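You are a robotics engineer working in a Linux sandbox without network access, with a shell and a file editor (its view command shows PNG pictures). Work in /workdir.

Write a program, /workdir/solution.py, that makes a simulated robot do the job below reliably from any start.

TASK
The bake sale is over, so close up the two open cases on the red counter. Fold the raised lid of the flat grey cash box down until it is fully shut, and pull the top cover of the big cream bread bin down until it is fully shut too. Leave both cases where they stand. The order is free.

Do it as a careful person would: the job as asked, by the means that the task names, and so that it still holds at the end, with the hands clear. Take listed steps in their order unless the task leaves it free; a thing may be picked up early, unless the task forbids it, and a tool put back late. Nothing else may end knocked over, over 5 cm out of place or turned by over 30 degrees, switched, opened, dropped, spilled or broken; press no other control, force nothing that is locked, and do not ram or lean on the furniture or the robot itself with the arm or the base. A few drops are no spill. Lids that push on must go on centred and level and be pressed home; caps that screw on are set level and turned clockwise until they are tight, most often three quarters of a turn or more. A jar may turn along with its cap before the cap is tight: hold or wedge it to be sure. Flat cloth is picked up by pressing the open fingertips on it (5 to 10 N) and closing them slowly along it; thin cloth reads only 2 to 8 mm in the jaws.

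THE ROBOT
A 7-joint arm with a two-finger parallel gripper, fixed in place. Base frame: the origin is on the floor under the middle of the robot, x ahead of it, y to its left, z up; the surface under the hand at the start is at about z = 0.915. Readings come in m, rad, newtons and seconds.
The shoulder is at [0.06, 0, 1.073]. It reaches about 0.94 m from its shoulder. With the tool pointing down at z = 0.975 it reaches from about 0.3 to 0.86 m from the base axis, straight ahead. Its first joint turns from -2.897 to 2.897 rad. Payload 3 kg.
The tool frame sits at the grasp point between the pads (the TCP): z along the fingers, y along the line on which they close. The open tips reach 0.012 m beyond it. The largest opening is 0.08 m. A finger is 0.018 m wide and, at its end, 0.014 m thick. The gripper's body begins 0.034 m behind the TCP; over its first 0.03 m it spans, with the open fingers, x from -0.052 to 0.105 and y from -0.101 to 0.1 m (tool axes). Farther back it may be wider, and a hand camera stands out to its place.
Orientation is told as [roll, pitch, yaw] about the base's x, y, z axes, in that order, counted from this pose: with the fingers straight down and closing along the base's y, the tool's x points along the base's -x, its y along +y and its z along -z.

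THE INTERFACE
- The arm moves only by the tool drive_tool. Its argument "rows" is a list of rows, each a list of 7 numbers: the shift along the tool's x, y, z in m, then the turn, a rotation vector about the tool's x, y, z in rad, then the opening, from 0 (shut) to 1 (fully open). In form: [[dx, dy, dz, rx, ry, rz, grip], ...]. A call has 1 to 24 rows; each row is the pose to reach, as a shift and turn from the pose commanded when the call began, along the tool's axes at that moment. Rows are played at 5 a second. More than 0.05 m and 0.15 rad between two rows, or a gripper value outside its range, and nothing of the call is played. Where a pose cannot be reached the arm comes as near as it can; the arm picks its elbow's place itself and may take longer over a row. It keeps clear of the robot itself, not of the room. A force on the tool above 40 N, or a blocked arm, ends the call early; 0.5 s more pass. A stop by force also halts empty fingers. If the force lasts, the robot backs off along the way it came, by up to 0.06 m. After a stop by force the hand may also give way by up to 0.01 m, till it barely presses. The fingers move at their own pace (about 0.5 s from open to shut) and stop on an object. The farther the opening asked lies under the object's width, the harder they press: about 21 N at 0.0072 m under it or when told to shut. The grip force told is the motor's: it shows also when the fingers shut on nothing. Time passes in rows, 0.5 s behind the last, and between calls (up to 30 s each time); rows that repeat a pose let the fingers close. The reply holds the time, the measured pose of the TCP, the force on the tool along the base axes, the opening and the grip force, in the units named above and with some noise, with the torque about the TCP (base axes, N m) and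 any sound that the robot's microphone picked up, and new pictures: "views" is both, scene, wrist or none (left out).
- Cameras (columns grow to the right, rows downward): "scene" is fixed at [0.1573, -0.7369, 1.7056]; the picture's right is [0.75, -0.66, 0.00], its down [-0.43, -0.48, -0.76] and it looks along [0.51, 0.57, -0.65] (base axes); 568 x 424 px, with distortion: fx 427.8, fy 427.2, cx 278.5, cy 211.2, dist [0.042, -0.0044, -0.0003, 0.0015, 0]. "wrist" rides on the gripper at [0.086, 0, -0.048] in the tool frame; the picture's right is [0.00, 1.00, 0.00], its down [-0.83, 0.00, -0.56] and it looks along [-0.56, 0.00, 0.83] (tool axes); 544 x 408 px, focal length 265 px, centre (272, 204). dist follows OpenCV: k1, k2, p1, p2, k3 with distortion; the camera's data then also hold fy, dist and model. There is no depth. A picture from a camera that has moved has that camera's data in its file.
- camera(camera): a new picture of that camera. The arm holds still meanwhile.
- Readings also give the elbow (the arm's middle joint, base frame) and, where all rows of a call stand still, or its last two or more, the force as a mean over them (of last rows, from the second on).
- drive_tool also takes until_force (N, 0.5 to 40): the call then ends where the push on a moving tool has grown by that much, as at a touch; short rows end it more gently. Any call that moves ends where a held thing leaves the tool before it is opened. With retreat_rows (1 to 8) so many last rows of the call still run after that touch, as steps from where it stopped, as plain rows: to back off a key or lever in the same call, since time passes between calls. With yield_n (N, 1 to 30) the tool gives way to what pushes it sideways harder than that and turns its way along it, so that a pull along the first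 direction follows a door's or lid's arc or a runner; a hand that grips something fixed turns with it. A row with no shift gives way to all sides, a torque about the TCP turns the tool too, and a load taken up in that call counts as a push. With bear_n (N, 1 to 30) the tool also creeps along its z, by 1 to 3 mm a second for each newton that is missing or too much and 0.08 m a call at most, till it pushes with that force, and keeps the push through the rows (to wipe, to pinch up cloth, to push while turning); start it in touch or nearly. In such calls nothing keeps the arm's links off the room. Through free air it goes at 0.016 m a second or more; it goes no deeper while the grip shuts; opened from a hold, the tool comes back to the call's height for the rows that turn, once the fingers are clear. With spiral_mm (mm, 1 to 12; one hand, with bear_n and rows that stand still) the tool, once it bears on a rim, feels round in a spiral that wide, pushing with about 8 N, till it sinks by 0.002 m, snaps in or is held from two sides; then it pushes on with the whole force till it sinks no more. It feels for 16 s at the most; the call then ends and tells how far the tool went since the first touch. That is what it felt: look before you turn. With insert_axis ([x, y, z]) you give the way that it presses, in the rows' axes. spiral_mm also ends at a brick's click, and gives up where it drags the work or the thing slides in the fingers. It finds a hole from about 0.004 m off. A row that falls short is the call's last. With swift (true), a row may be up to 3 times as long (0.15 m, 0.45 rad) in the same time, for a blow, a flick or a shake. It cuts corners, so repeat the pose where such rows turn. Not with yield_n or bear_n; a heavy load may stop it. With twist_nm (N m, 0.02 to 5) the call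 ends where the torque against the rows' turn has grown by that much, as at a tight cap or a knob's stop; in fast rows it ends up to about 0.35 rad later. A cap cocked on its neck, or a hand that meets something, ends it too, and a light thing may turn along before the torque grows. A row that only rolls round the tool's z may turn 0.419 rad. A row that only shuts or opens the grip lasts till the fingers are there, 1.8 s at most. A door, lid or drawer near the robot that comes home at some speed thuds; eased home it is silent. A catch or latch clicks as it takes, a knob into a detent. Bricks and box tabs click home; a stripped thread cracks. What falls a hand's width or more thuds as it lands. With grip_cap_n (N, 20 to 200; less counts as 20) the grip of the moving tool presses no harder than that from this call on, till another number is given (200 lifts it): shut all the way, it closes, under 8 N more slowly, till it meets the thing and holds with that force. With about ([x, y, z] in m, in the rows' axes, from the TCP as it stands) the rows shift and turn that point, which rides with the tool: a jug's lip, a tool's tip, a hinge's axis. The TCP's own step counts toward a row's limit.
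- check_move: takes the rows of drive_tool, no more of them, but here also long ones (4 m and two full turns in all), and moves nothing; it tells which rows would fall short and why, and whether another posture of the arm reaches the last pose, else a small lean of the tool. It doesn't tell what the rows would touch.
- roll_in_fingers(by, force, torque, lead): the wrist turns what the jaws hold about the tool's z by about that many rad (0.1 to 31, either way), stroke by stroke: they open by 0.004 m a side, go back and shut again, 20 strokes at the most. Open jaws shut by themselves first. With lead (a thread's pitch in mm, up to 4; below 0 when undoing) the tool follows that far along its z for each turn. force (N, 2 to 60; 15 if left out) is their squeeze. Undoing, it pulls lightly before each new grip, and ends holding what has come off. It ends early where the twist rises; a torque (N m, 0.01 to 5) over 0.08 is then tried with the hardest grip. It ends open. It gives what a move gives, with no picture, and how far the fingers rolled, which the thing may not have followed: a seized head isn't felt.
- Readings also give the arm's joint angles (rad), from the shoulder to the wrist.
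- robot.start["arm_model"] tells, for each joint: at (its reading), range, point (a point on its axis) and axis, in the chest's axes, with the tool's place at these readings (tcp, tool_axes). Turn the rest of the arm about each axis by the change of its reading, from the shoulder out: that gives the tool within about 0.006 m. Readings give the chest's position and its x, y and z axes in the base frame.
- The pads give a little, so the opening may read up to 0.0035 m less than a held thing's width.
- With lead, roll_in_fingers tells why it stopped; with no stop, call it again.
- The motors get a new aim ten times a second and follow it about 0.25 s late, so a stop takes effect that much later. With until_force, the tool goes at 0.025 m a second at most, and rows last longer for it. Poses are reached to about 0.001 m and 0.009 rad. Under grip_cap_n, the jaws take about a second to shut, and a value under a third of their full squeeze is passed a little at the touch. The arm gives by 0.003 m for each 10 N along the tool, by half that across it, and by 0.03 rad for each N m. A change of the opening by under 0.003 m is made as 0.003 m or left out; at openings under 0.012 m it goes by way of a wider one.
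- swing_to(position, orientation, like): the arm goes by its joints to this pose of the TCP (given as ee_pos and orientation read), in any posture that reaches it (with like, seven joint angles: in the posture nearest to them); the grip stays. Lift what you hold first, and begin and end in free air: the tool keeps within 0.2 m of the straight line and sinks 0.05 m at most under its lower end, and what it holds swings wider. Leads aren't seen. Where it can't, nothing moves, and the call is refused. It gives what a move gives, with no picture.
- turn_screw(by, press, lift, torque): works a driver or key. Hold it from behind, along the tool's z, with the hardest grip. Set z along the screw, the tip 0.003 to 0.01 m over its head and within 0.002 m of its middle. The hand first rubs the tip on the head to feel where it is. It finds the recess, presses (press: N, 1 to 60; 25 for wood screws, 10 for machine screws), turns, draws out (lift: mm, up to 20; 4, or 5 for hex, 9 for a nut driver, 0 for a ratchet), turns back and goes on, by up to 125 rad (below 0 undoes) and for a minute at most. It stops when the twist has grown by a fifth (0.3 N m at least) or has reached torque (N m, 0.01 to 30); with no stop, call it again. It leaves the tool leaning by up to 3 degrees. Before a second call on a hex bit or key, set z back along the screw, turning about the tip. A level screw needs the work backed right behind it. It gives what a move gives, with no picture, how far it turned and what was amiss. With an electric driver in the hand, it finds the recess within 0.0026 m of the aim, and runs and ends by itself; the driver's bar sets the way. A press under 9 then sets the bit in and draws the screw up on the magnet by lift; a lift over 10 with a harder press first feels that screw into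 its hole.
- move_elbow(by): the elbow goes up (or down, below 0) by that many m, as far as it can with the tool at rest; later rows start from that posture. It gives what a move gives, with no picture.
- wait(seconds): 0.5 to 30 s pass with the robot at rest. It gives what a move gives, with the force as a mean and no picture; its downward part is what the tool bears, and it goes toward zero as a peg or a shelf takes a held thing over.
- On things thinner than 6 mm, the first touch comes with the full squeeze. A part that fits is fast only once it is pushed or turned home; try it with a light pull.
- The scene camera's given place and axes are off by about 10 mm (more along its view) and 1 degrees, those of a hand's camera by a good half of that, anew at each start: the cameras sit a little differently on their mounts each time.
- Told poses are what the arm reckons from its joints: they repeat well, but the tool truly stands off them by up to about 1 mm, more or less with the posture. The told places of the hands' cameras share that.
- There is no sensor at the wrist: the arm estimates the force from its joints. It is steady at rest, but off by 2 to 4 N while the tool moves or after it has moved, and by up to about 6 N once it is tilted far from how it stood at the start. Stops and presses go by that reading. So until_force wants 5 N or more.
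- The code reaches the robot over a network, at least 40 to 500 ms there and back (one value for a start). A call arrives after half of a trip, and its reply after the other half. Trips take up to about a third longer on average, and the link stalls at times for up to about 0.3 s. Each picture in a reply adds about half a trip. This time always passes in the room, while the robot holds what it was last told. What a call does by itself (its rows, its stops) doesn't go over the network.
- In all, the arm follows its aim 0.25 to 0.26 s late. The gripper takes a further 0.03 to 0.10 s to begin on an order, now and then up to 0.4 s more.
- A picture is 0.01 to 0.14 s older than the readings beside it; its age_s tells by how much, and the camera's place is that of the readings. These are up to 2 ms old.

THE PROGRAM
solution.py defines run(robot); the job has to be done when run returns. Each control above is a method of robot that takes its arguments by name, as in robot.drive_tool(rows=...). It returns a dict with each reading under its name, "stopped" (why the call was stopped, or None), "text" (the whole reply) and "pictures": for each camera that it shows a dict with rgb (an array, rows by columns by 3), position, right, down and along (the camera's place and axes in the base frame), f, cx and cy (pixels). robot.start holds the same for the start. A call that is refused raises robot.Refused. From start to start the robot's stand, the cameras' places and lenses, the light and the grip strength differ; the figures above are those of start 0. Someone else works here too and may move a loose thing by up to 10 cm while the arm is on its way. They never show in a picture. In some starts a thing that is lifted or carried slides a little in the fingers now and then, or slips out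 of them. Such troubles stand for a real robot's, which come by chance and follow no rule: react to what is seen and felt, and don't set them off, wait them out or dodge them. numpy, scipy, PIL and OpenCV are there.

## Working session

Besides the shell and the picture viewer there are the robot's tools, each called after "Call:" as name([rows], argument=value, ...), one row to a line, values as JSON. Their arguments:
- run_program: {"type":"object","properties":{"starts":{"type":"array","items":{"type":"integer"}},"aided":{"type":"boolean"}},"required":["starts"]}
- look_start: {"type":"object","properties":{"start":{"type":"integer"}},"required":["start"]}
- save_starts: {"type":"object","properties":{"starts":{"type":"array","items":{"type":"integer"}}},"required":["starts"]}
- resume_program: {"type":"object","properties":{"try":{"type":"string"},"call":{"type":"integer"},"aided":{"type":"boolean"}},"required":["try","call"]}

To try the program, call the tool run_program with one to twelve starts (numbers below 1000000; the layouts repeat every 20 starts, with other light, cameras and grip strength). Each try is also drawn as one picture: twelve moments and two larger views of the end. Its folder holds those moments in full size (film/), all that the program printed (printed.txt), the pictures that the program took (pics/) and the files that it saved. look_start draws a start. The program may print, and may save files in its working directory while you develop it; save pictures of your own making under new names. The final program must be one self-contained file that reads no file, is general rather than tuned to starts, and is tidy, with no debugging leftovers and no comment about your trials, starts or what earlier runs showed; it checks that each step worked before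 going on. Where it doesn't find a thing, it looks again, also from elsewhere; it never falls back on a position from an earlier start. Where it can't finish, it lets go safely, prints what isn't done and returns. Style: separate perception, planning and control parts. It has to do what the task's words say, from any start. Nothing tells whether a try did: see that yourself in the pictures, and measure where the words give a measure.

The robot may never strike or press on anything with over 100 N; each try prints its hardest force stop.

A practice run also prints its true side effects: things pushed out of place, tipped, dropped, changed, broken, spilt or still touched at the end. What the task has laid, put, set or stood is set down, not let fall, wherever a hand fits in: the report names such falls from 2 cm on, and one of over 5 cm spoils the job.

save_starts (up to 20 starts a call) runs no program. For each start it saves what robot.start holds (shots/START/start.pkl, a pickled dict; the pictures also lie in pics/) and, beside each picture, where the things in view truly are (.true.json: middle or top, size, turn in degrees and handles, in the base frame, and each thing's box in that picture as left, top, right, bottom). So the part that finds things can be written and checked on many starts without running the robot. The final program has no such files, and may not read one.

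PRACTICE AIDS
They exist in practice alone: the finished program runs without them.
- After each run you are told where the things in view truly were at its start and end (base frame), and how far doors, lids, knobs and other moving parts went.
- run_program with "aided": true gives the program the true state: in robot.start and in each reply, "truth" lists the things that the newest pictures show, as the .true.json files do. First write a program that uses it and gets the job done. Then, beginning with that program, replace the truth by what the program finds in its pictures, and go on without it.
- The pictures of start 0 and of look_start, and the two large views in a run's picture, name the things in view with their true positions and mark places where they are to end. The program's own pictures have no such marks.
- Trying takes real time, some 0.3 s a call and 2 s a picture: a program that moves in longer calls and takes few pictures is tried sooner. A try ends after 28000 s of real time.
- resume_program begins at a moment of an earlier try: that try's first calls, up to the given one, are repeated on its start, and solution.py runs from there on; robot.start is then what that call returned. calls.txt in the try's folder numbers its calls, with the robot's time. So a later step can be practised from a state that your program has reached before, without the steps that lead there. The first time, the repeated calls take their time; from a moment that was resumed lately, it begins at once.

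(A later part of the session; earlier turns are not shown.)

View /workdir/pics/all_S.jpg

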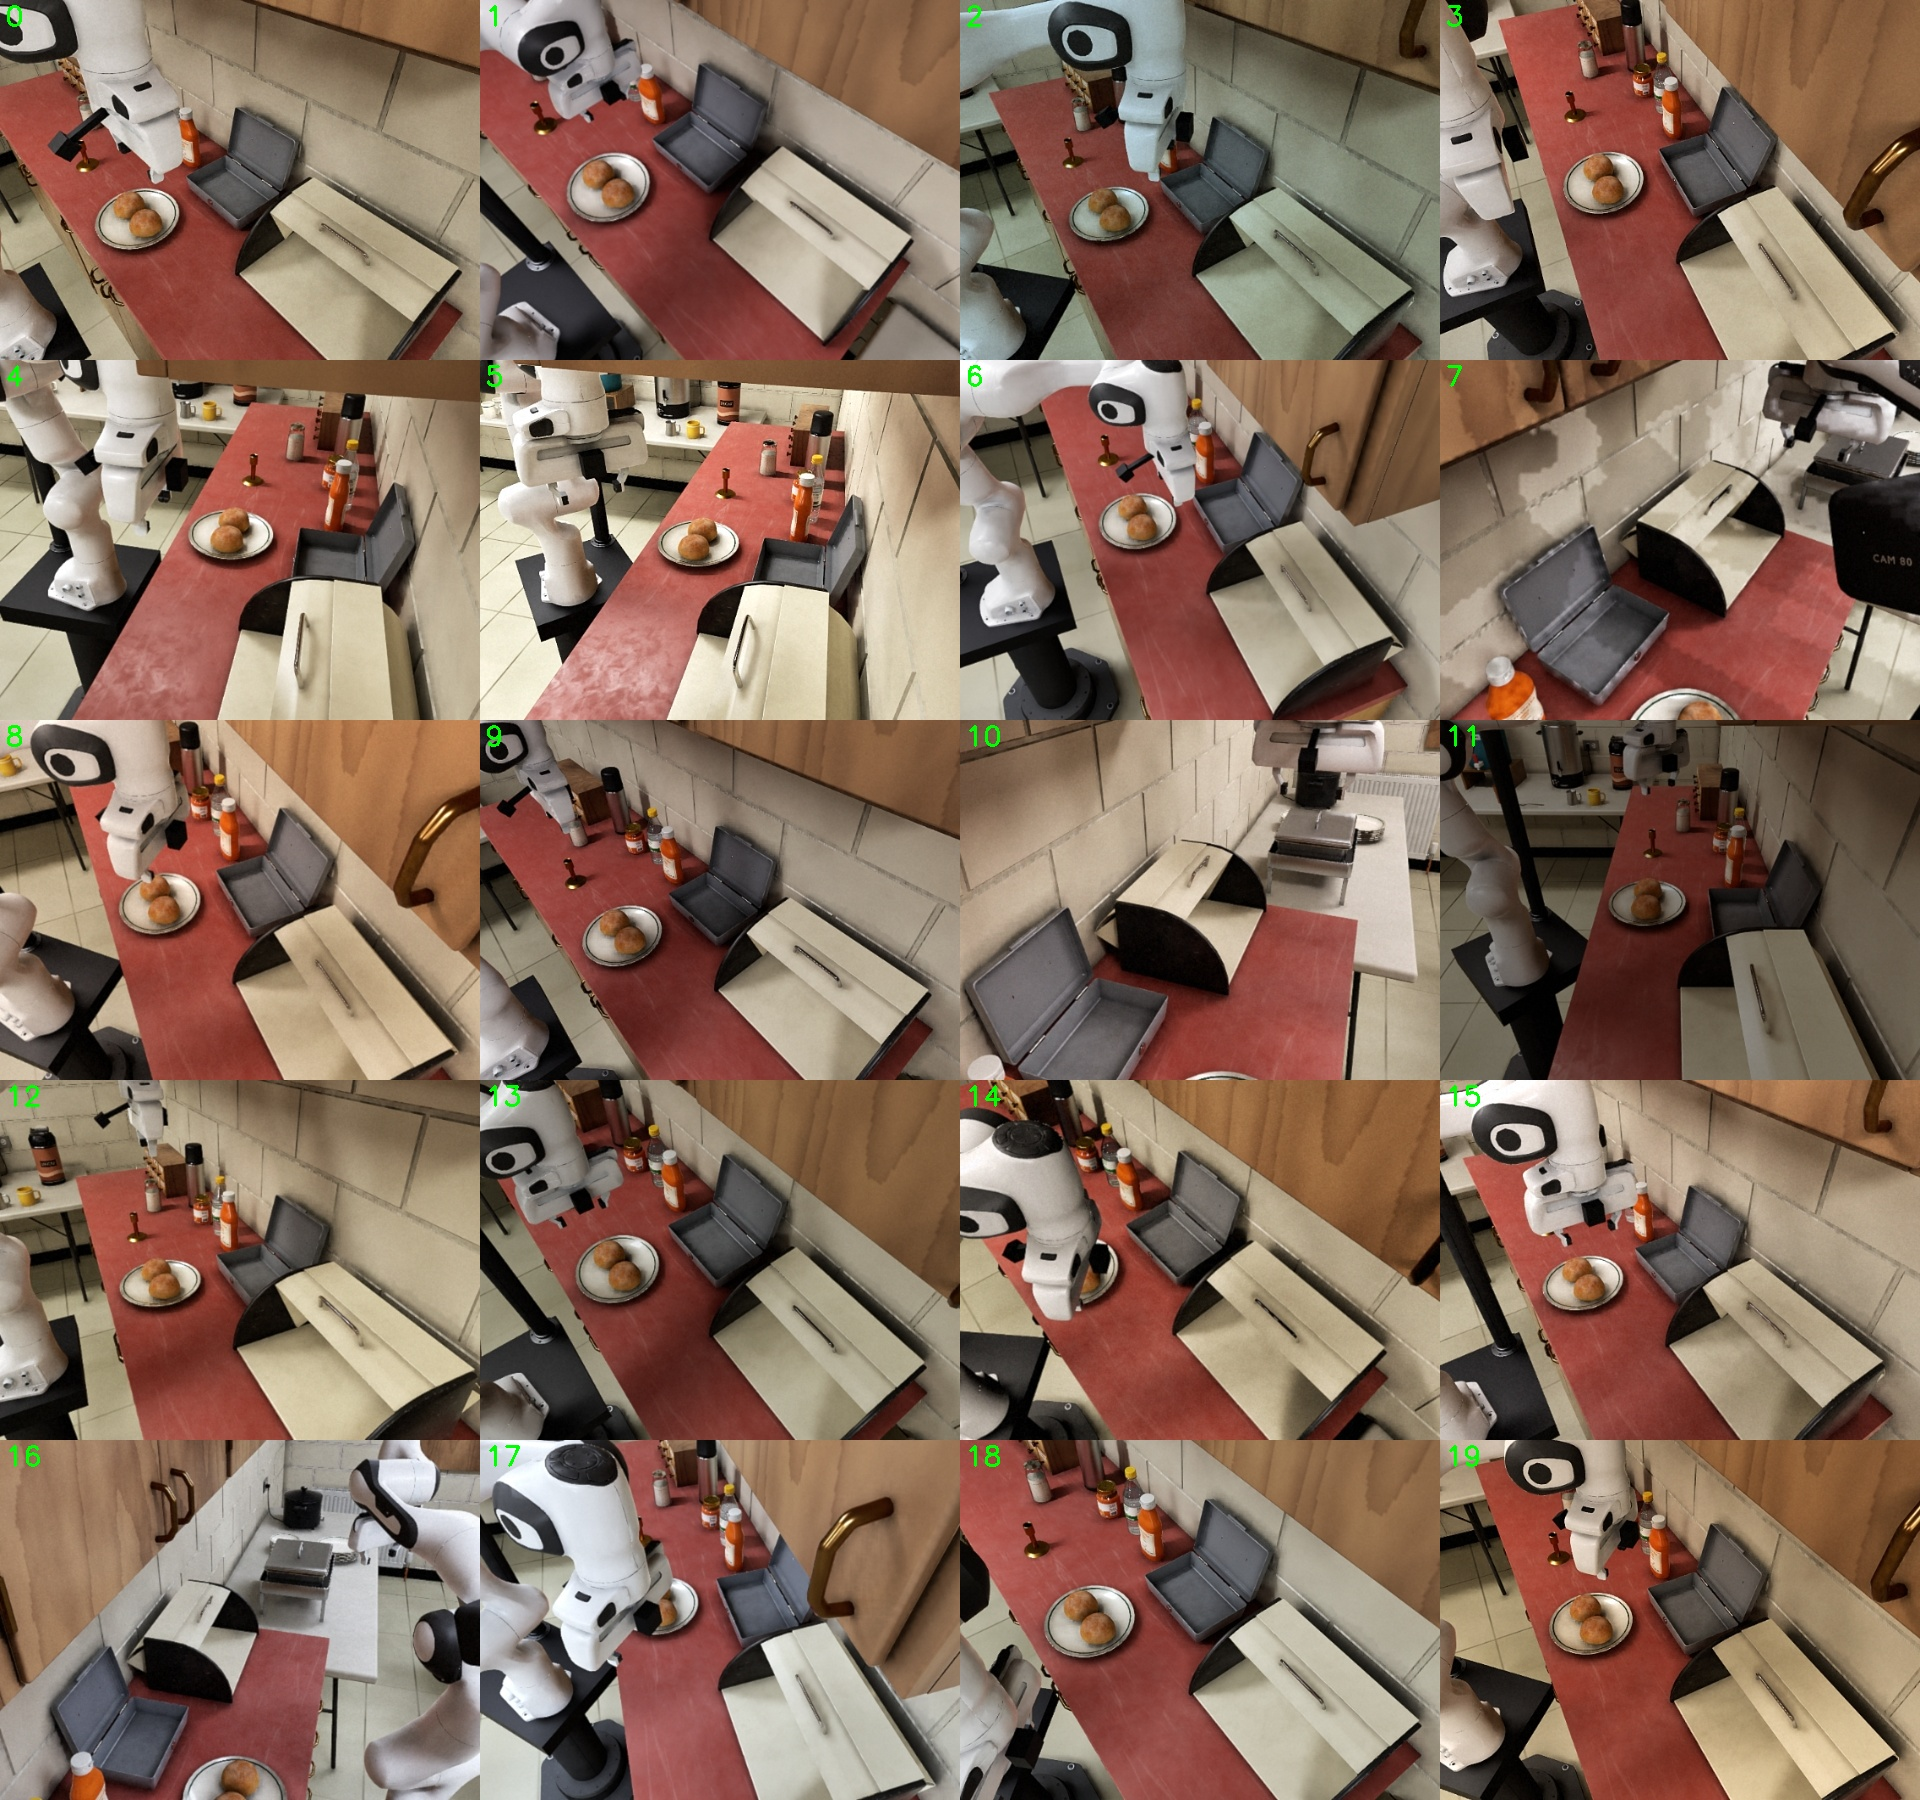

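View /workdir/pics/all_W.jpg

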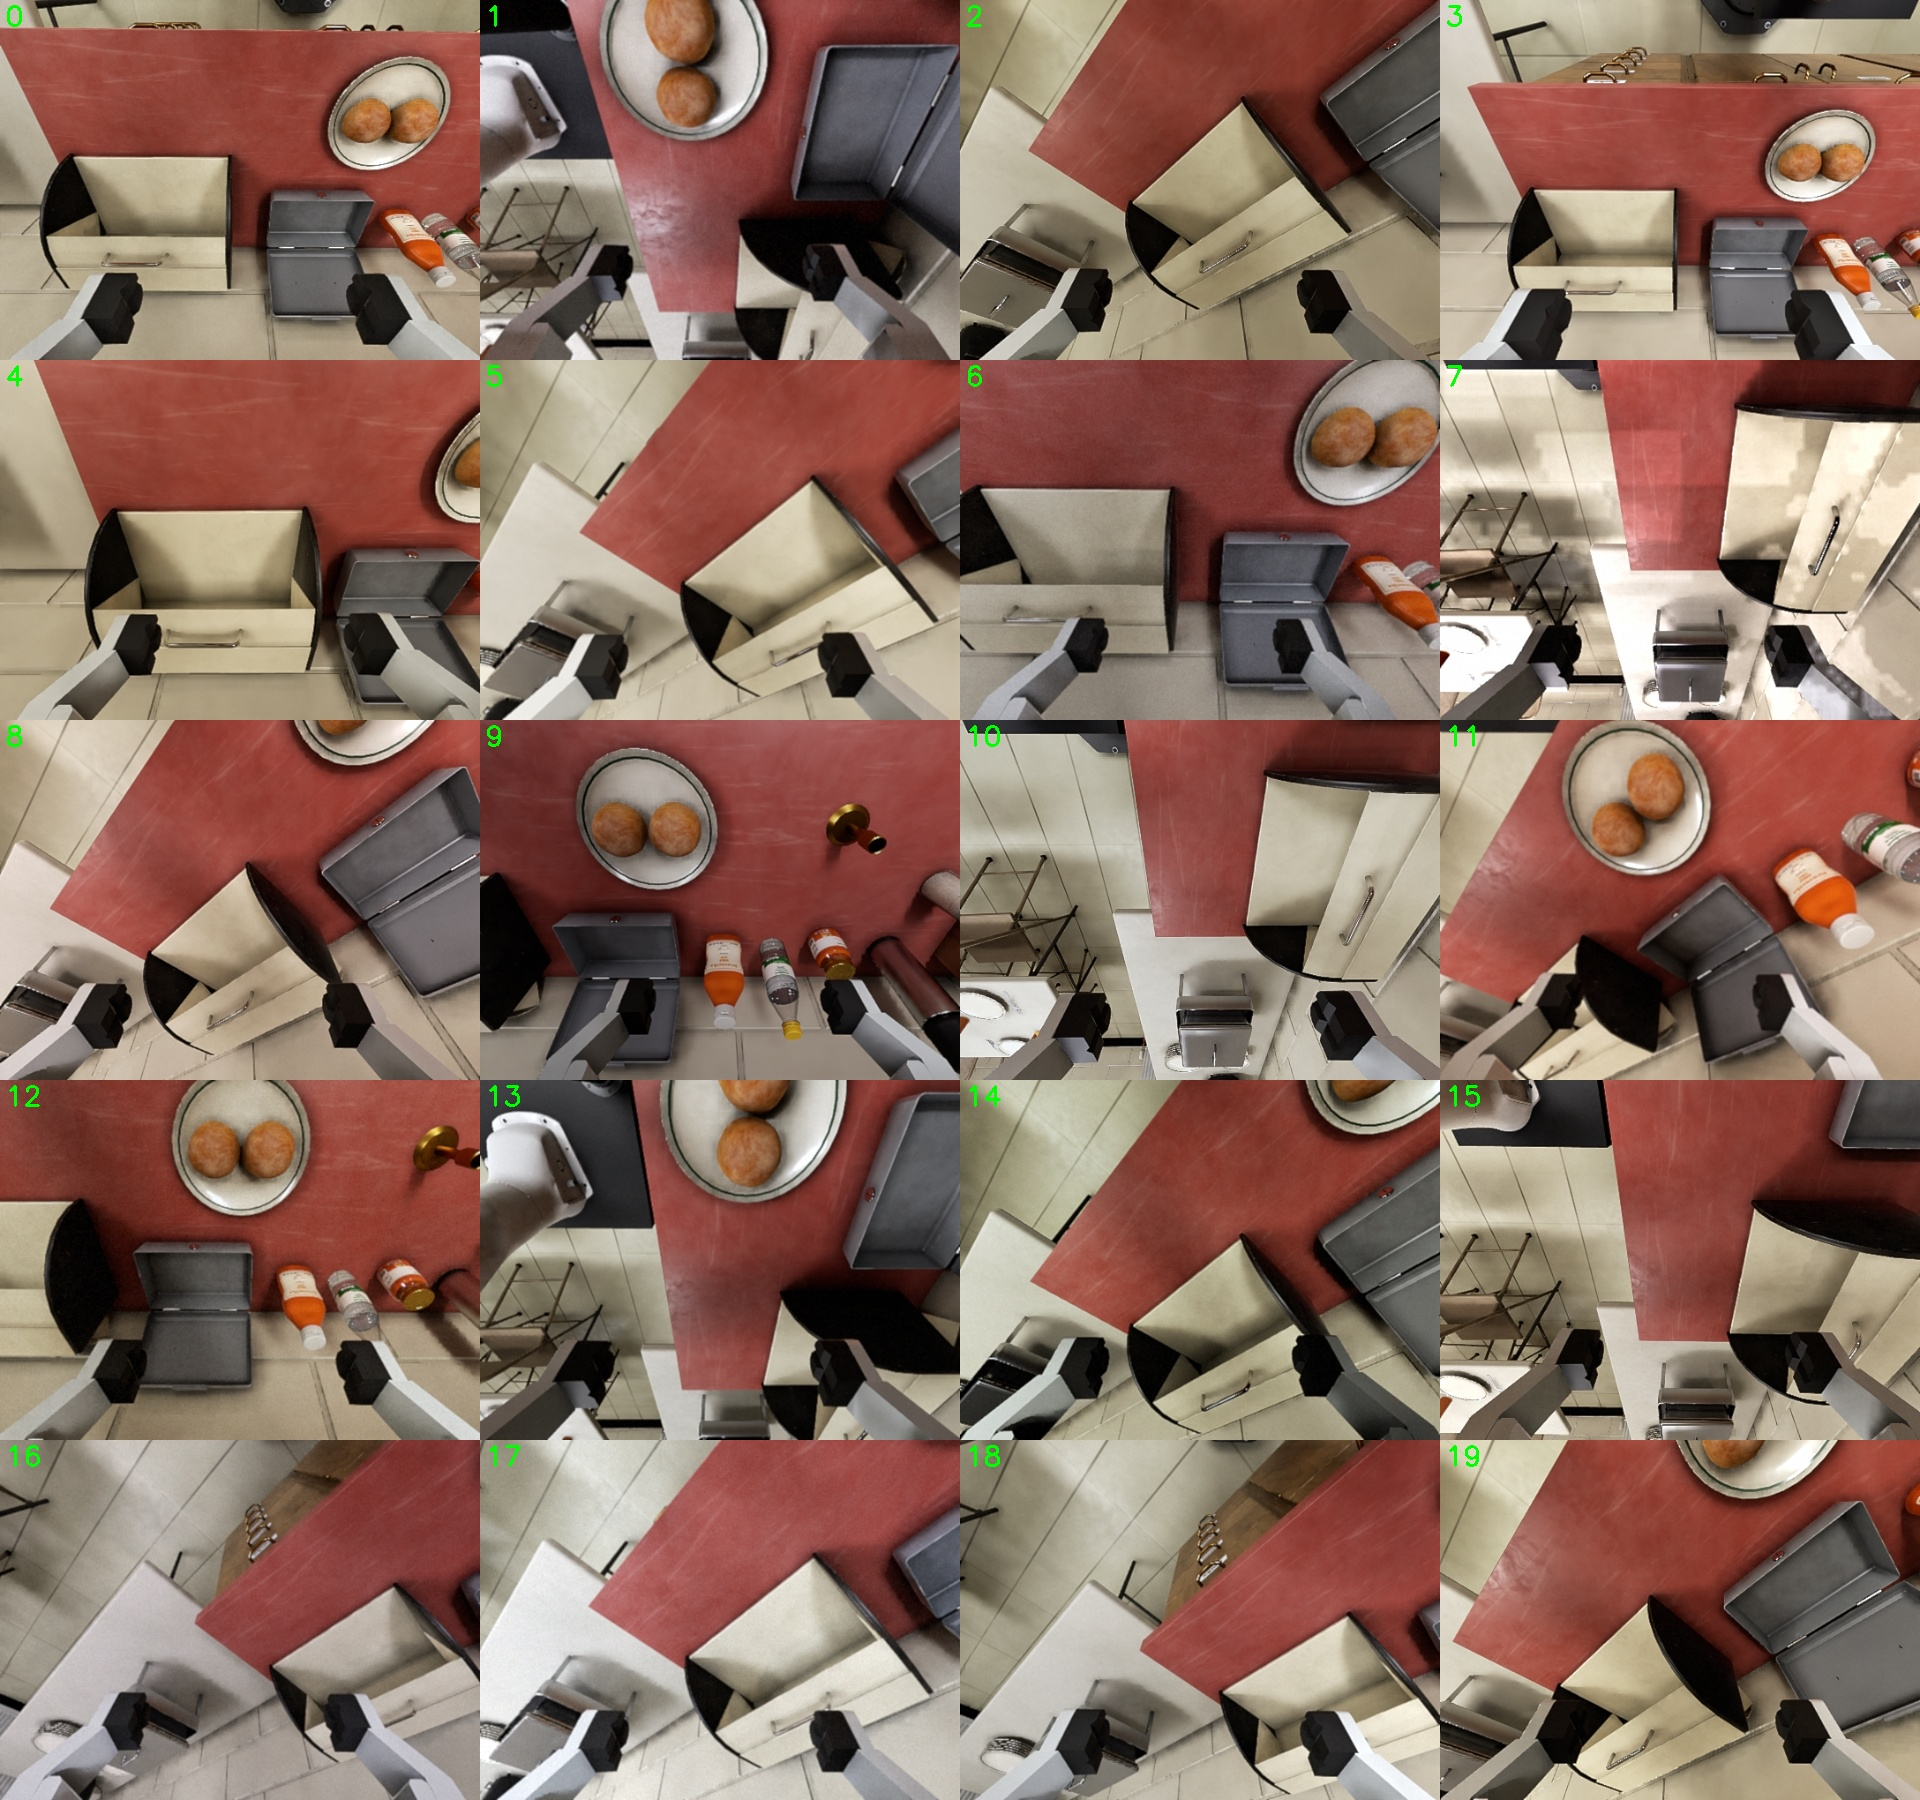

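```bash
mkdir -p /workdir/dev; cd /workdir/dev; cat > lib.py <<'E'
import pickle,json,numpy as np,cv2
def load(s):
    d=pickle.load(open(f'/workdir/shots/{s}/start.pkl','rb'))
    T={t['name']:t for c in ('wrist','scene') for t in json.load(open(f'/workdir/shots/{s}/pics/000_{c}.true.json'))['things']}
    return d,T
def frames(T):
    """pose (x,y,yaw) of box hinge and bin pivot"""
    a=np.array(T['donation cash box lid']['pivot']);b=np.array(T['bread bin lid']['pivot'])
    ax=T['bread bin lid']['axis'];yaw=np.arctan2(-ax[0],ax[1])
    ax=T['donation cash box lid']['axis'];yaw2=np.arctan2(-ax[0],ax[1])
    return np.array([a[0],a[1],yaw2]),np.array([b[0],b[1],yaw])
def Rz(a): return np.array([[np.cos(a),-np.sin(a),0],[np.sin(a),np.cos(a),0],[0,0,1]])
def canon(p,T):
    f,_=frames(T);R=Rz(-f[2]);q=dict(p)
    q['position']=R@(p['position']-[f[0],f[1],0])+[0.786,-0.1,0]
    for k in('right','down','along'):q[k]=R@p[k]
    return q
def K(p): return np.array([[p['f'],0,p['cx']],[0,p.get('fy',p['f']),p['cy']],[0,0,1]])
def ray(p,uv):
    n=cv2.undistortPoints(np.array(uv,float).reshape(-1,1,2),K(p),np.array(p.get('dist',np.zeros(5)),float)).reshape(-1,2)
    r=n[:,:1]*p['right']+n[:,1:]*p['down']+np.array(p['along']);return r/np.linalg.norm(r,axis=1,keepdims=True)
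def hit(p,uv,ax,v):
    r=ray(p,uv);o=np.array(p['position']);return o+r*((v-o[ax])/r[:,ax])[:,None]
def proj(p,P):
    c=(np.atleast_2d(P)-p['position'])@np.array([p['right'],p['down'],p['along']]).T
    return cv2.projectPoints(c,np.zeros(3),np.zeros(3),K(p),np.array(p.get('dist',np.zeros(5)),float))[0].reshape(-1,2)
def tri(obs):
    A=np.zeros((3,3));b=np.zeros(3)
    for p,uv in obs:
        r=ray(p,uv)[0];M=np.eye(3)-np.outer(r,r);A+=M;b+=M@p['position']
    return np.linalg.solve(A,b)
E
python3 -c "
from lib import *
np.set_printoptions(precision=3,suppress=True)
k=568/480
C={}
for s in range(20):
    d,T=load(s);C[s]=canon(d['pictures']['scene'],T);print(s,C[s]['position'],canon(d['pictures']['wrist'],T)['position'],d['joint angles'])
# cabinet bottom front corner
print(tri([(C[6],[(1352-960)*k,(524-360)*k]),(C[17],[(858-480)*k,(1630-1440)*k]),(C[3],[(1886-1440)*k,254*k]),(C[8],[(462)*k,(955-720)*k])]))
d,T=load(0);w=d['pictures']['wrist']
print(hit(w,[[280,281],[280,34],[0,50]],2,0.915))
"
```

```text
0 [ 0.157 -0.737  1.706] [ 0.26  -0.301  1.412] [-0.283, -0.37, -0.382, 1.658, -0.14, 1.826, -0.677]
1 [ 0.218 -0.625  1.849] [0.482 0.047 1.296] [0.867, -0.3, 0.806, 1.826, 0.215, 1.529, 1.642]
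2 [ 0.219 -0.821  1.68 ] [ 0.383 -0.296  1.385] [0.15, -0.175, 0.044, 1.58, 0.009, 1.737, 0.195]
3 [ 0.342 -0.755  1.8  ] [ 0.161 -0.313  1.415] [-0.878, -0.48, -0.101, 1.775, -0.049, 1.843, -0.981]
4 [ 0.643 -0.957  1.62 ] [ 0.321 -0.443  1.326] [0.113, -0.297, -0.745, 1.765, -0.201, 1.6, -0.613]
5 [ 0.709 -0.941  1.603] [ 0.304 -0.344  1.338] [0.01, -0.318, 0.005, 1.848, 0.002, 1.611, 0.014]
6 [ 0.212 -1.039  1.971] [ 0.366 -0.278  1.335] [-0.328, -0.23, -0.248, 1.759, -0.056, 1.606, -0.571]
7 [0.256 0.3   1.704] [ 0.416 -0.291  1.423] [1.072, -0.152, 0.017, 1.447, 0.002, 1.848, 1.091]
8 [ 0.34  -0.782  1.777] [ 0.359 -0.188  1.363] [0.276, -0.421, 0.084, 1.873, 0.035, 1.688, 0.356]
9 [ 0.21  -0.713  1.73 ] [0.316 0.132 1.325] [0.237, -0.576, 0.089, 2.091, 0.049, 1.625, 0.316]
10 [0.333 0.415 1.589] [ 0.403 -0.275  1.415] [1.011, -0.229, 0.08, 1.548, 0.019, 1.817, 1.093]
11 [ 0.515 -0.924  1.591] [0.414 0.109 1.325] [1.011, -0.312, 0.073, 1.876, 0.023, 1.576, 1.08]
12 [ 0.264 -0.911  1.566] [0.358 0.001 1.379] [-0.01, -0.471, 0.009, 1.874, 0.003, 1.738, -0.002]
13 [ 0.268 -0.682  1.839] [0.384 0.018 1.297] [1.173, -0.581, 0.457, 2.108, 0.244, 1.566, 1.562]
14 [ 0.274 -0.688  1.824] [ 0.31  -0.229  1.325] [0.12, -0.525, 0.087, 2.058, 0.038, 1.607, 0.197]
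15 [ 0.228 -0.828  1.698] [ 0.397 -0.171  1.334] [1.243, -0.442, 0.066, 1.967, 0.028, 1.614, 1.304]
16 [0.255 0.711 1.862] [ 0.118 -0.417  1.399] [-0.347, -0.374, -0.073, 1.733, -0.028, 1.782, -0.422]
17 [ 0.385 -0.801  1.774] [ 0.301 -0.354  1.356] [-0.005, -0.288, -0.002, 1.772, 0.0, 1.658, -0.007]
18 [ 0.243 -0.708  1.86 ] [ 0.11  -0.363  1.348] [-0.251, -0.592, -0.11, 2.044, -0.063, 1.686, -0.349]
19 [ 0.308 -0.778  1.769] [ 0.407 -0.122  1.333] [0.501, -0.365, 0.059, 1.902, 0.021, 1.602, 0.557]
[ 0.542 -0.702  1.553]
[[ 0.86  -0.279  0.915]
 [ 0.272 -0.289  0.915]
 [ 0.294 -0.744  0.915]]
```

```bash
cd /workdir; cat > dev/motion.py <<'E'
import numpy as np, pickle
from scipy.spatial.transform import Rotation as Rot
R0=np.diag([-1.,1,-1])
def Rz(a): return Rot.from_euler('z',a).as_matrix()
def Ry(a): return Rot.from_euler('y',a).as_matrix()
def Rx(a): return Rot.from_euler('x',a).as_matrix()
D=np.radians
def pose(r): return np.array(r['ee_pos']),Rot.from_euler('xyz',r['orientation']).as_matrix()@R0
def tool(head,tilt,spin): return Rz(D(head))@Ry(-D(tilt))@Rz(D(spin))@R0
class Arm:
    def __init__(s,robot):
        s.r=robot;s.last=robot.start;s.p,s.R=pose(s.last);s.g=min(1,s.last['width']/0.08);s.log=[]
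    def path(s,poses,grip=None,step=0.04,turn=0.13,tag='',**kw):
        if grip is not None:s.g=grip
        pts=[];p,R=s.p,s.R
        for q,Q in poses:
            q=np.array(q,float);rv=Rot.from_matrix(R.T@Q).as_rotvec()
            n=max(1,int(np.ceil(max(np.linalg.norm(q-p)/step,np.linalg.norm(rv)/turn))))
            pts+=[(p+(q-p)*i/n,R@Rot.from_rotvec(rv*i/n).as_matrix()) for i in range(1,n+1)];p,R=q,Q
        while pts:
            c,pts=pts[:20],pts[20:]
            rows=[[*map(float,s.R.T@(q-s.p)),*map(float,Rot.from_matrix(s.R.T@Q).as_rotvec()),float(s.g)] for q,Q in c]
            r=s.last=s.r.drive_tool(rows=rows,**kw)
            m,M=pose(r);e=np.linalg.norm(m-c[-1][0]);a=Rot.from_matrix(M.T@c[-1][1]).magnitude()
            print(tag,'t',r['time_s'],'p',r['ee_pos'],'err',np.round((m-c[-1][0])*1000,1),round(a,3),'F',r['force'],'T',r['ft_torque'],'w',r['width'],'q',r['joint angles'],r['stopped'],{k:r[k] for k in r if k not in('time_s','ee_pos','force','ft_torque','width','joint angles','stopped','text','pictures','orientation','gripper_force','elbow','chest position','chest axes','truth')})
            if r['stopped'] or e>0.015:
                print(r['text']);s.p,s.R=m,M;return False
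            s.p,s.R=c[-1]
        return True
    def go(s,p,R,**kw): return s.path([(p,R)],**kw)
    def snap(s,c='wrist'):
        r=s.r.camera(camera=c);s.log.append(r)
        if 'truth' in r: print('   truth',[(t['name'][:9],t['now'],t['pivot']) for t in r['truth'] if 'now' in t and 'sauce' not in t['name']])
        return r
    def save(s): pickle.dump([s.r.start]+s.log,open('log.pkl','wb'))
E
cat dev/motion.py > solution.py; cat >> solution.py <<'E'
def run(robot):
    a=Arm(robot)
    a.go([0.40,-0.3,1.22],tool(0,0,0));a.snap()
    for p,o in [([0.45,-0.51,1.20],(0,0,0)),([0.42,-0.51,1.08],(0,25,0)),([0.45,-0.51,1.20],(0,0,0)),([0.55,-0.62,1.20],(0,15,70)),([0.62,-0.51,1.20],(0,15,0)),([0.62,-0.36,1.20],(0,0,-90)),([0.62,-0.22,1.12],(-90,25,0)),
                ([0.52,-0.2,1.18],(-45,0,0)),([0.58,-0.1,1.16],(0,0,0)),([0.68,-0.1,1.18],(0,30,0)),([0.70,-0.1,1.2],(0,10,0)),([0.64,-0.24,1.17],(45,10,0)),([0.76,-0.27,1.19],(0,15,90)),([0.81,-0.24,1.19],(0,30,90)),([0.70,-0.1,1.12],(0,55,170)),([0.55,-0.2,1.15],(0,30,90))]:
        if not a.go(p,tool(*o)):break
        a.snap()
    a.save()
E
```

```text
(no output)
```

Call:
run_program(starts=[0], aided=true)

```text
start 0: the program ran to its end; ended at 9 s after 9 calls; force stops 0; side effects: none; picture: runs/002_start0/film.png
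truly, at the start (base frame, m): donation cash box lid middle [0.827, -0.1, 1.051], turned to 102.9 degrees (shut 0.0, open 105.0); bread bin lid middle [0.744, -0.51, 1.07], turned to 65.0 degrees (shut 0.0, open 78.0)
truly, at the end (base frame, m): donation cash box lid middle [0.827, -0.1, 1.051], turned to 102.9 degrees (shut 0.0, open 105.0); bread bin lid middle [0.744, -0.51, 1.07], turned to 65.0 degrees (shut 0.0, open 78.0); bread bin middle [0.651, -0.51, 1.007], turned -90.0 degrees
truly, parts that move: donation cash box lid turns from 0 (shut) to 105 (open) degrees: 102.9 at the start, 102.9 to 102.9 on the way, 102.9 at the end; bread bin lid turns from 0 (shut) to 78 (open) degrees: 65 at the start, 65 to 65 on the way, 65 at the end
 t 1.4 p [0.3999, -0.2999, 1.2207] err [-0.1  0.1  0.7] 0.002 F [-0.6, 1.1, -0.2] T [0.03, -0.12, 0.2] w 0.0801 q [-0.271, -0.365, -0.374, 2.042, -0.133, 1.445, -0.606] None {"joints allow a turn about the tool's z of": [2.793, -3.84]}
   truth [('donation ', 102.9, [0.786, -0.1, 0.969]), ('bread bin', 65.0, [0.695, -0.51, 0.925])]
 t 3.4 p [0.4502, -0.5105, 1.2005] err [ 0.2 -0.5  0.5] 0.002 F [1.2, 2.9, 1.9] T [-0.27, 0.07, 0.11] w 0.0801 q [-0.452, 0.319, -0.579, 1.367, 0.175, 1.508, -1.019] None {"joints allow a turn about the tool's z of": [3.316, -2.618]}
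   truth [('donation ', 102.9, [0.786, -0.1, 0.969]), ('bread bin', 65.0, [0.695, -0.51, 0.925])]
 t 5.0 p [0.4195, -0.5099, 1.0803] err [-0.5  0.1  0.3] 0.002 F [1.6, 2.4, -0.2] T [-0.13, 0.19, -0.21] w 0.0801 q [-0.515, 0.14, -0.543, 1.962, 0.578, 0.913, -1.374] None {"joints allow a turn about the tool's z of": [3.491, -2.269]}
   truth [('donation ', 102.9, [0.786, -0.1, 0.969]), ('bread bin', 65.0, [0.695, -0.51, 0.925])]
 t 6.6 p [0.4495, -0.5102, 1.1998] err [-0.5 -0.2 -0.2] 0.004 F [1.2, 3.1, -0.7] T [-0.1, 0.05, 0.17] w 0.0801 q [-0.463, 0.309, -0.56, 1.379, 0.161, 1.497, -1.016] None {"joints allow a turn about the tool's z of": [3.316, -2.618]}
   truth [('donation ', 102.9, [0.786, -0.1, 0.969]), ('bread bin', 65.0, [0.695, -0.51, 0.925])]
 t 9.3 p [0.5322, -0.6011, 1.1991] err [-17.8  18.9  -0.9] 0.209 F [1.8, 3.1, 0.1] T [-0.33, 0.24, 0.08] w 0.0801 q [-0.88, 0.911, -0.288, 0.391, 0.41, 1.709, -1.97] None {'out of reach, approached as far as the arm can': 'row 9 (row 9: the arm is stretched; short by 0.011 m and 0.087 rad)', "joints allow a turn about the tool's z of": [4.014, -1.745]}
time_s: 9.3
ee_pos: [0.5322, -0.6011, 1.1991]
orientation: [-0.202, -0.098, 1.025]
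force: [1.8, 3.1, 0.1]
ft_torque: [-0.33, 0.24, 0.08]
width: 0.0801
gripper_force: 0.0
joint angles: [-0.88, 0.911, -0.288, 0.391, 0.41, 1.709, -1.97]
elbow: [0.2321, -0.245, 1.204]
out of reach, approached as far as the arm can: row 9 (row 9: the arm is stretched; short by 0.011 m and 0.087 rad)
joints allow a turn about the tool's z of: [4.014, -1.745]
chest position: [-0.0, -0.0003, 1.0731]
chest axes: [[1.0, -0.0001, 0.0], [0.0001, 1.0, 0.0001], [0.0, -0.0001, 1.0]]
```

```bash
cd /workdir; ls runs/002_start0 runs/002_start0/*/; sed -i "s/'chest axes','truth')/'chest axes','truth') and 'joints allow' not in k/; s/print(r\['text'\]);s.p/s.p/" dev/motion.py
cat dev/motion.py > solution.py; cat >> solution.py <<'E'
def run(robot):
    a=Arm(robot)
    a.go([0.40,-0.3,1.22],tool(0,0,0))
    for p,o in [([0.60,-0.51,1.20],(-10,25,0)),([0.58,-0.55,1.20],(-40,30,110)),([0.62,-0.36,1.20],(-30,10,-60)),([0.62,-0.24,1.13],(-90,25,0)),
                ([0.52,-0.2,1.18],(-45,0,0)),([0.58,-0.1,1.16],(0,0,0)),([0.68,-0.1,1.18],(0,30,0)),([0.70,-0.1,1.2],(0,10,0)),([0.64,-0.24,1.19],(45,10,0)),([0.76,-0.22,1.19],(0,25,90)),([0.81,-0.22,1.19],(0,40,90)),([0.70,-0.1,1.12],(0,55,170)),([0.52,-0.2,1.17],(0,40,160)),([0.45,-0.40,1.10],(0,45,150)),([0.45,-0.30,1.17],(0,45,90))]:
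        a.go(p,tool(*o))
        a.snap()
    a.save()
E
```

```text
runs/002_start0:
calls.txt
film
film.png
log.pkl
pics
printed.txt
solution.py

runs/002_start0/film/:
00_0s.png
01_0s.png
02_0s.png
03_5s.png
04_5s.png
05_5s.png
06_5s.png
07_5s.png
08_5s.png
09_9s.png
10_9s.png
11_9s.png

runs/002_start0/pics/:
000_scene.json
000_scene.png
000_wrist.json
000_wrist.png
002_wrist.json
002_wrist.png
004_wrist.json
004_wrist.png
007_wrist.json
007_wrist.png
009_wrist.json
009_wrist.png
```

Call:
run_program(starts=[0])

```text
start 0: the program ran to its end; ended at 38 s after 32 calls; force stops 2, the hardest at 40 N; side effects: none; picture: runs/003_start0/film.png
truly, at the start (base frame, m): donation cash box lid middle [0.827, -0.1, 1.051], turned to 102.9 degrees (shut 0.0, open 105.0); bread bin lid middle [0.744, -0.51, 1.07], turned to 65.0 degrees (shut 0.0, open 78.0)
truly, at the end (base frame, m): donation cash box lid middle [0.827, -0.1, 1.051], turned to 102.9 degrees (shut 0.0, open 105.0); bread bin lid middle [0.744, -0.51, 1.07], turned to 65.0 degrees (shut 0.0, open 78.0); bread roll middle [0.43, -0.047, 0.949]; bread bin middle [0.651, -0.51, 1.007], turned -90.0 degrees; dinner plate middle [0.43, 0.0, 0.928], turned 180.0 degrees; donation cash box middle [0.7, -0.1, 0.941], turned -90.0 degrees; bread roll middle [0.43, 0.046, 0.949]; place card drawer middle [0.498, -0.1, 0.78], slid to 0.0 (shut 0.0, open 0.36)
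truly, parts that move: donation cash box lid turns from 0 (shut) to 105 (open) degrees: 102.9 at the start, 102.9 to 102.9 on the way, 102.9 at the end; bread bin lid turns from 0 (shut) to 78 (open) degrees: 65 at the start, 65 to 65 on the way, 65 at the end; burger sauce bottle flip lid turns from 0 (shut) to 150 (open) degrees: -0 at the start, -0 to -0 on the way, -0 at the end; place card drawer slides from 0 (shut) to 360 (open) mm: 0 at the start, 0 to 0 on the way, 0 at the end
.1  0. ] 0.004 F [0.5, 2.0, 1.7] T [-0.13, -0.05, 0.11] w 0.0801 q [0.6, -0.138, -0.749, 1.953, -0.094, 1.292, -0.119] None {}
 t 20.8 p [0.6809, -0.1002, 1.1801] err [ 0.9 -0.2  0.1] 0.003 F [0.3, 3.2, 0.3] T [-0.22, 0.19, -0.22] w 0.0801 q [0.604, -0.075, -0.761, 2.032, 0.054, 0.651, -0.206] None {}
 t 22.2 p [0.7006, -0.1007, 1.2001] err [ 0.6 -0.7  0.1] 0.004 F [-1.5, 1.7, -1.0] T [-0.09, -0.26, -0.05] w 0.0801 q [0.581, 0.243, -0.85, 1.562, 0.232, 1.257, -0.293] None {}
 t 24.4 p [0.6407, -0.2399, 1.1894] err [ 0.7  0.1 -0.6] 0.004 F [2.1, 2.4, 0.2] T [-0.18, 0.27, 0.08] w 0.0801 q [0.267, 0.237, -0.808, 1.557, 0.346, 1.384, -1.37] None {}
 t 26.8 p [0.76, -0.2205, 1.1891] err [ 0.  -0.5 -0.9] 0.005 F [0.9, 0.7, -0.8] T [0.04, 0.11, -0.1] w 0.0801 q [0.209, 0.389, -0.67, 1.459, 0.469, 0.993, -2.131] None {}
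 t 28.3 p [0.7905, -0.221, 1.1901] err [-19.5  -1.    0.1] 0.099 F [0.9, 3.1, 1.1] T [-0.26, 0.34, -0.18] w 0.0801 q [0.175, 0.415, -0.613, 1.473, 0.593, 0.812, -2.206] stopped in row 3: the force on the tool passed its limit at 40 N (the readings are from after the stop); the commanded pose is now the measured one {'stops so far': '1, the hardest at 40 N', 'stopped in row 3': 'the force on the tool passed its limit at 40 N (the readings are from after the stop); the commanded pose is now the measured one'}
 t 29.7 p [0.791, -0.2204, 1.1895] err [  91.  -120.4   69.5] 1.431 F [-1.4, 1.6, -0.5] T [-0.01, -0.04, -0.09] w 0.0801 q [0.016, 0.38, -0.408, 1.48, 0.476, 0.778, -2.15] stopped in row 1: the force on the tool passed its limit at 40 N (the readings are from after the stop); the commanded pose is now the measured one {'stops so far': '2, the hardest at 40 N', 'stopped in row 1': 'the force on the tool passed its limit at 40 N (the readings are from after the stop); the commanded pose is now the measured one'}
 t 32.5 p [0.5196, -0.1994, 1.1695] err [-0.4  0.6 -0.5] 0.006 F [0.0, 3.0, -0.4] T [-0.14, 0.13, -0.11] w 0.0801 q [0.023, -0.52, -0.445, 2.538, 0.154, 0.436, -3.353] None {'stops so far': '2, the hardest at 40 N'}
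 t 34.6 p [0.4493, -0.4003, 1.099] err [-0.7 -0.3 -1. ] 0.006 F [0.7, 2.7, 0.6] T [-0.22, 0.35, -0.32] w 0.0801 q [0.511, -0.742, -1.344, 2.396, -0.239, 0.417, -3.388] None {'stops so far': '2, the hardest at 40 N'}
 t 37.3 p [0.4494, -0.2999, 1.1702] err [-0.6  0.1  0.2] 0.003 F [0.5, 0.9, 0.0] T [-0.04, 0.31, -0.02] w 0.0801 q [0.08, -0.674, -0.764, 2.548, 0.082, 0.475, -2.346] None {'stops so far': '2, the hardest at 40 N'}
```

```bash
cd /workdir/dev; cat > sheet.py <<'E'
import sys,pickle,cv2,numpy as np
def sheet(ims,out,cols=4,w=480):
    L=[]
    for i,im in enumerate(ims):
        im=cv2.resize(im[:,:,::-1],(w,w*3//4),interpolation=cv2.INTER_AREA if w<im.shape[1] else cv2.INTER_CUBIC).copy();cv2.putText(im,str(i),(5,25),0,0.9,(0,255,0),2);L.append(im)
    while len(L)%cols:L.append(L[0]*0)
    cv2.imwrite(out,np.vstack([np.hstack(L[i:i+cols]) for i in range(0,len(L),cols)]))
def pics(run,c='wrist'):
    return [r['pictures'][c] for r in pickle.load(open(f'/workdir/runs/{run}/log.pkl','rb')) if c in r['pictures']]
E
python3 -c "
from sheet import *
P=pics('002_start0')+pics('003_start0')[1:]
sheet([p['rgb'] for p in P],'../pics/a.jpg')"
```

```text
(no output)
```

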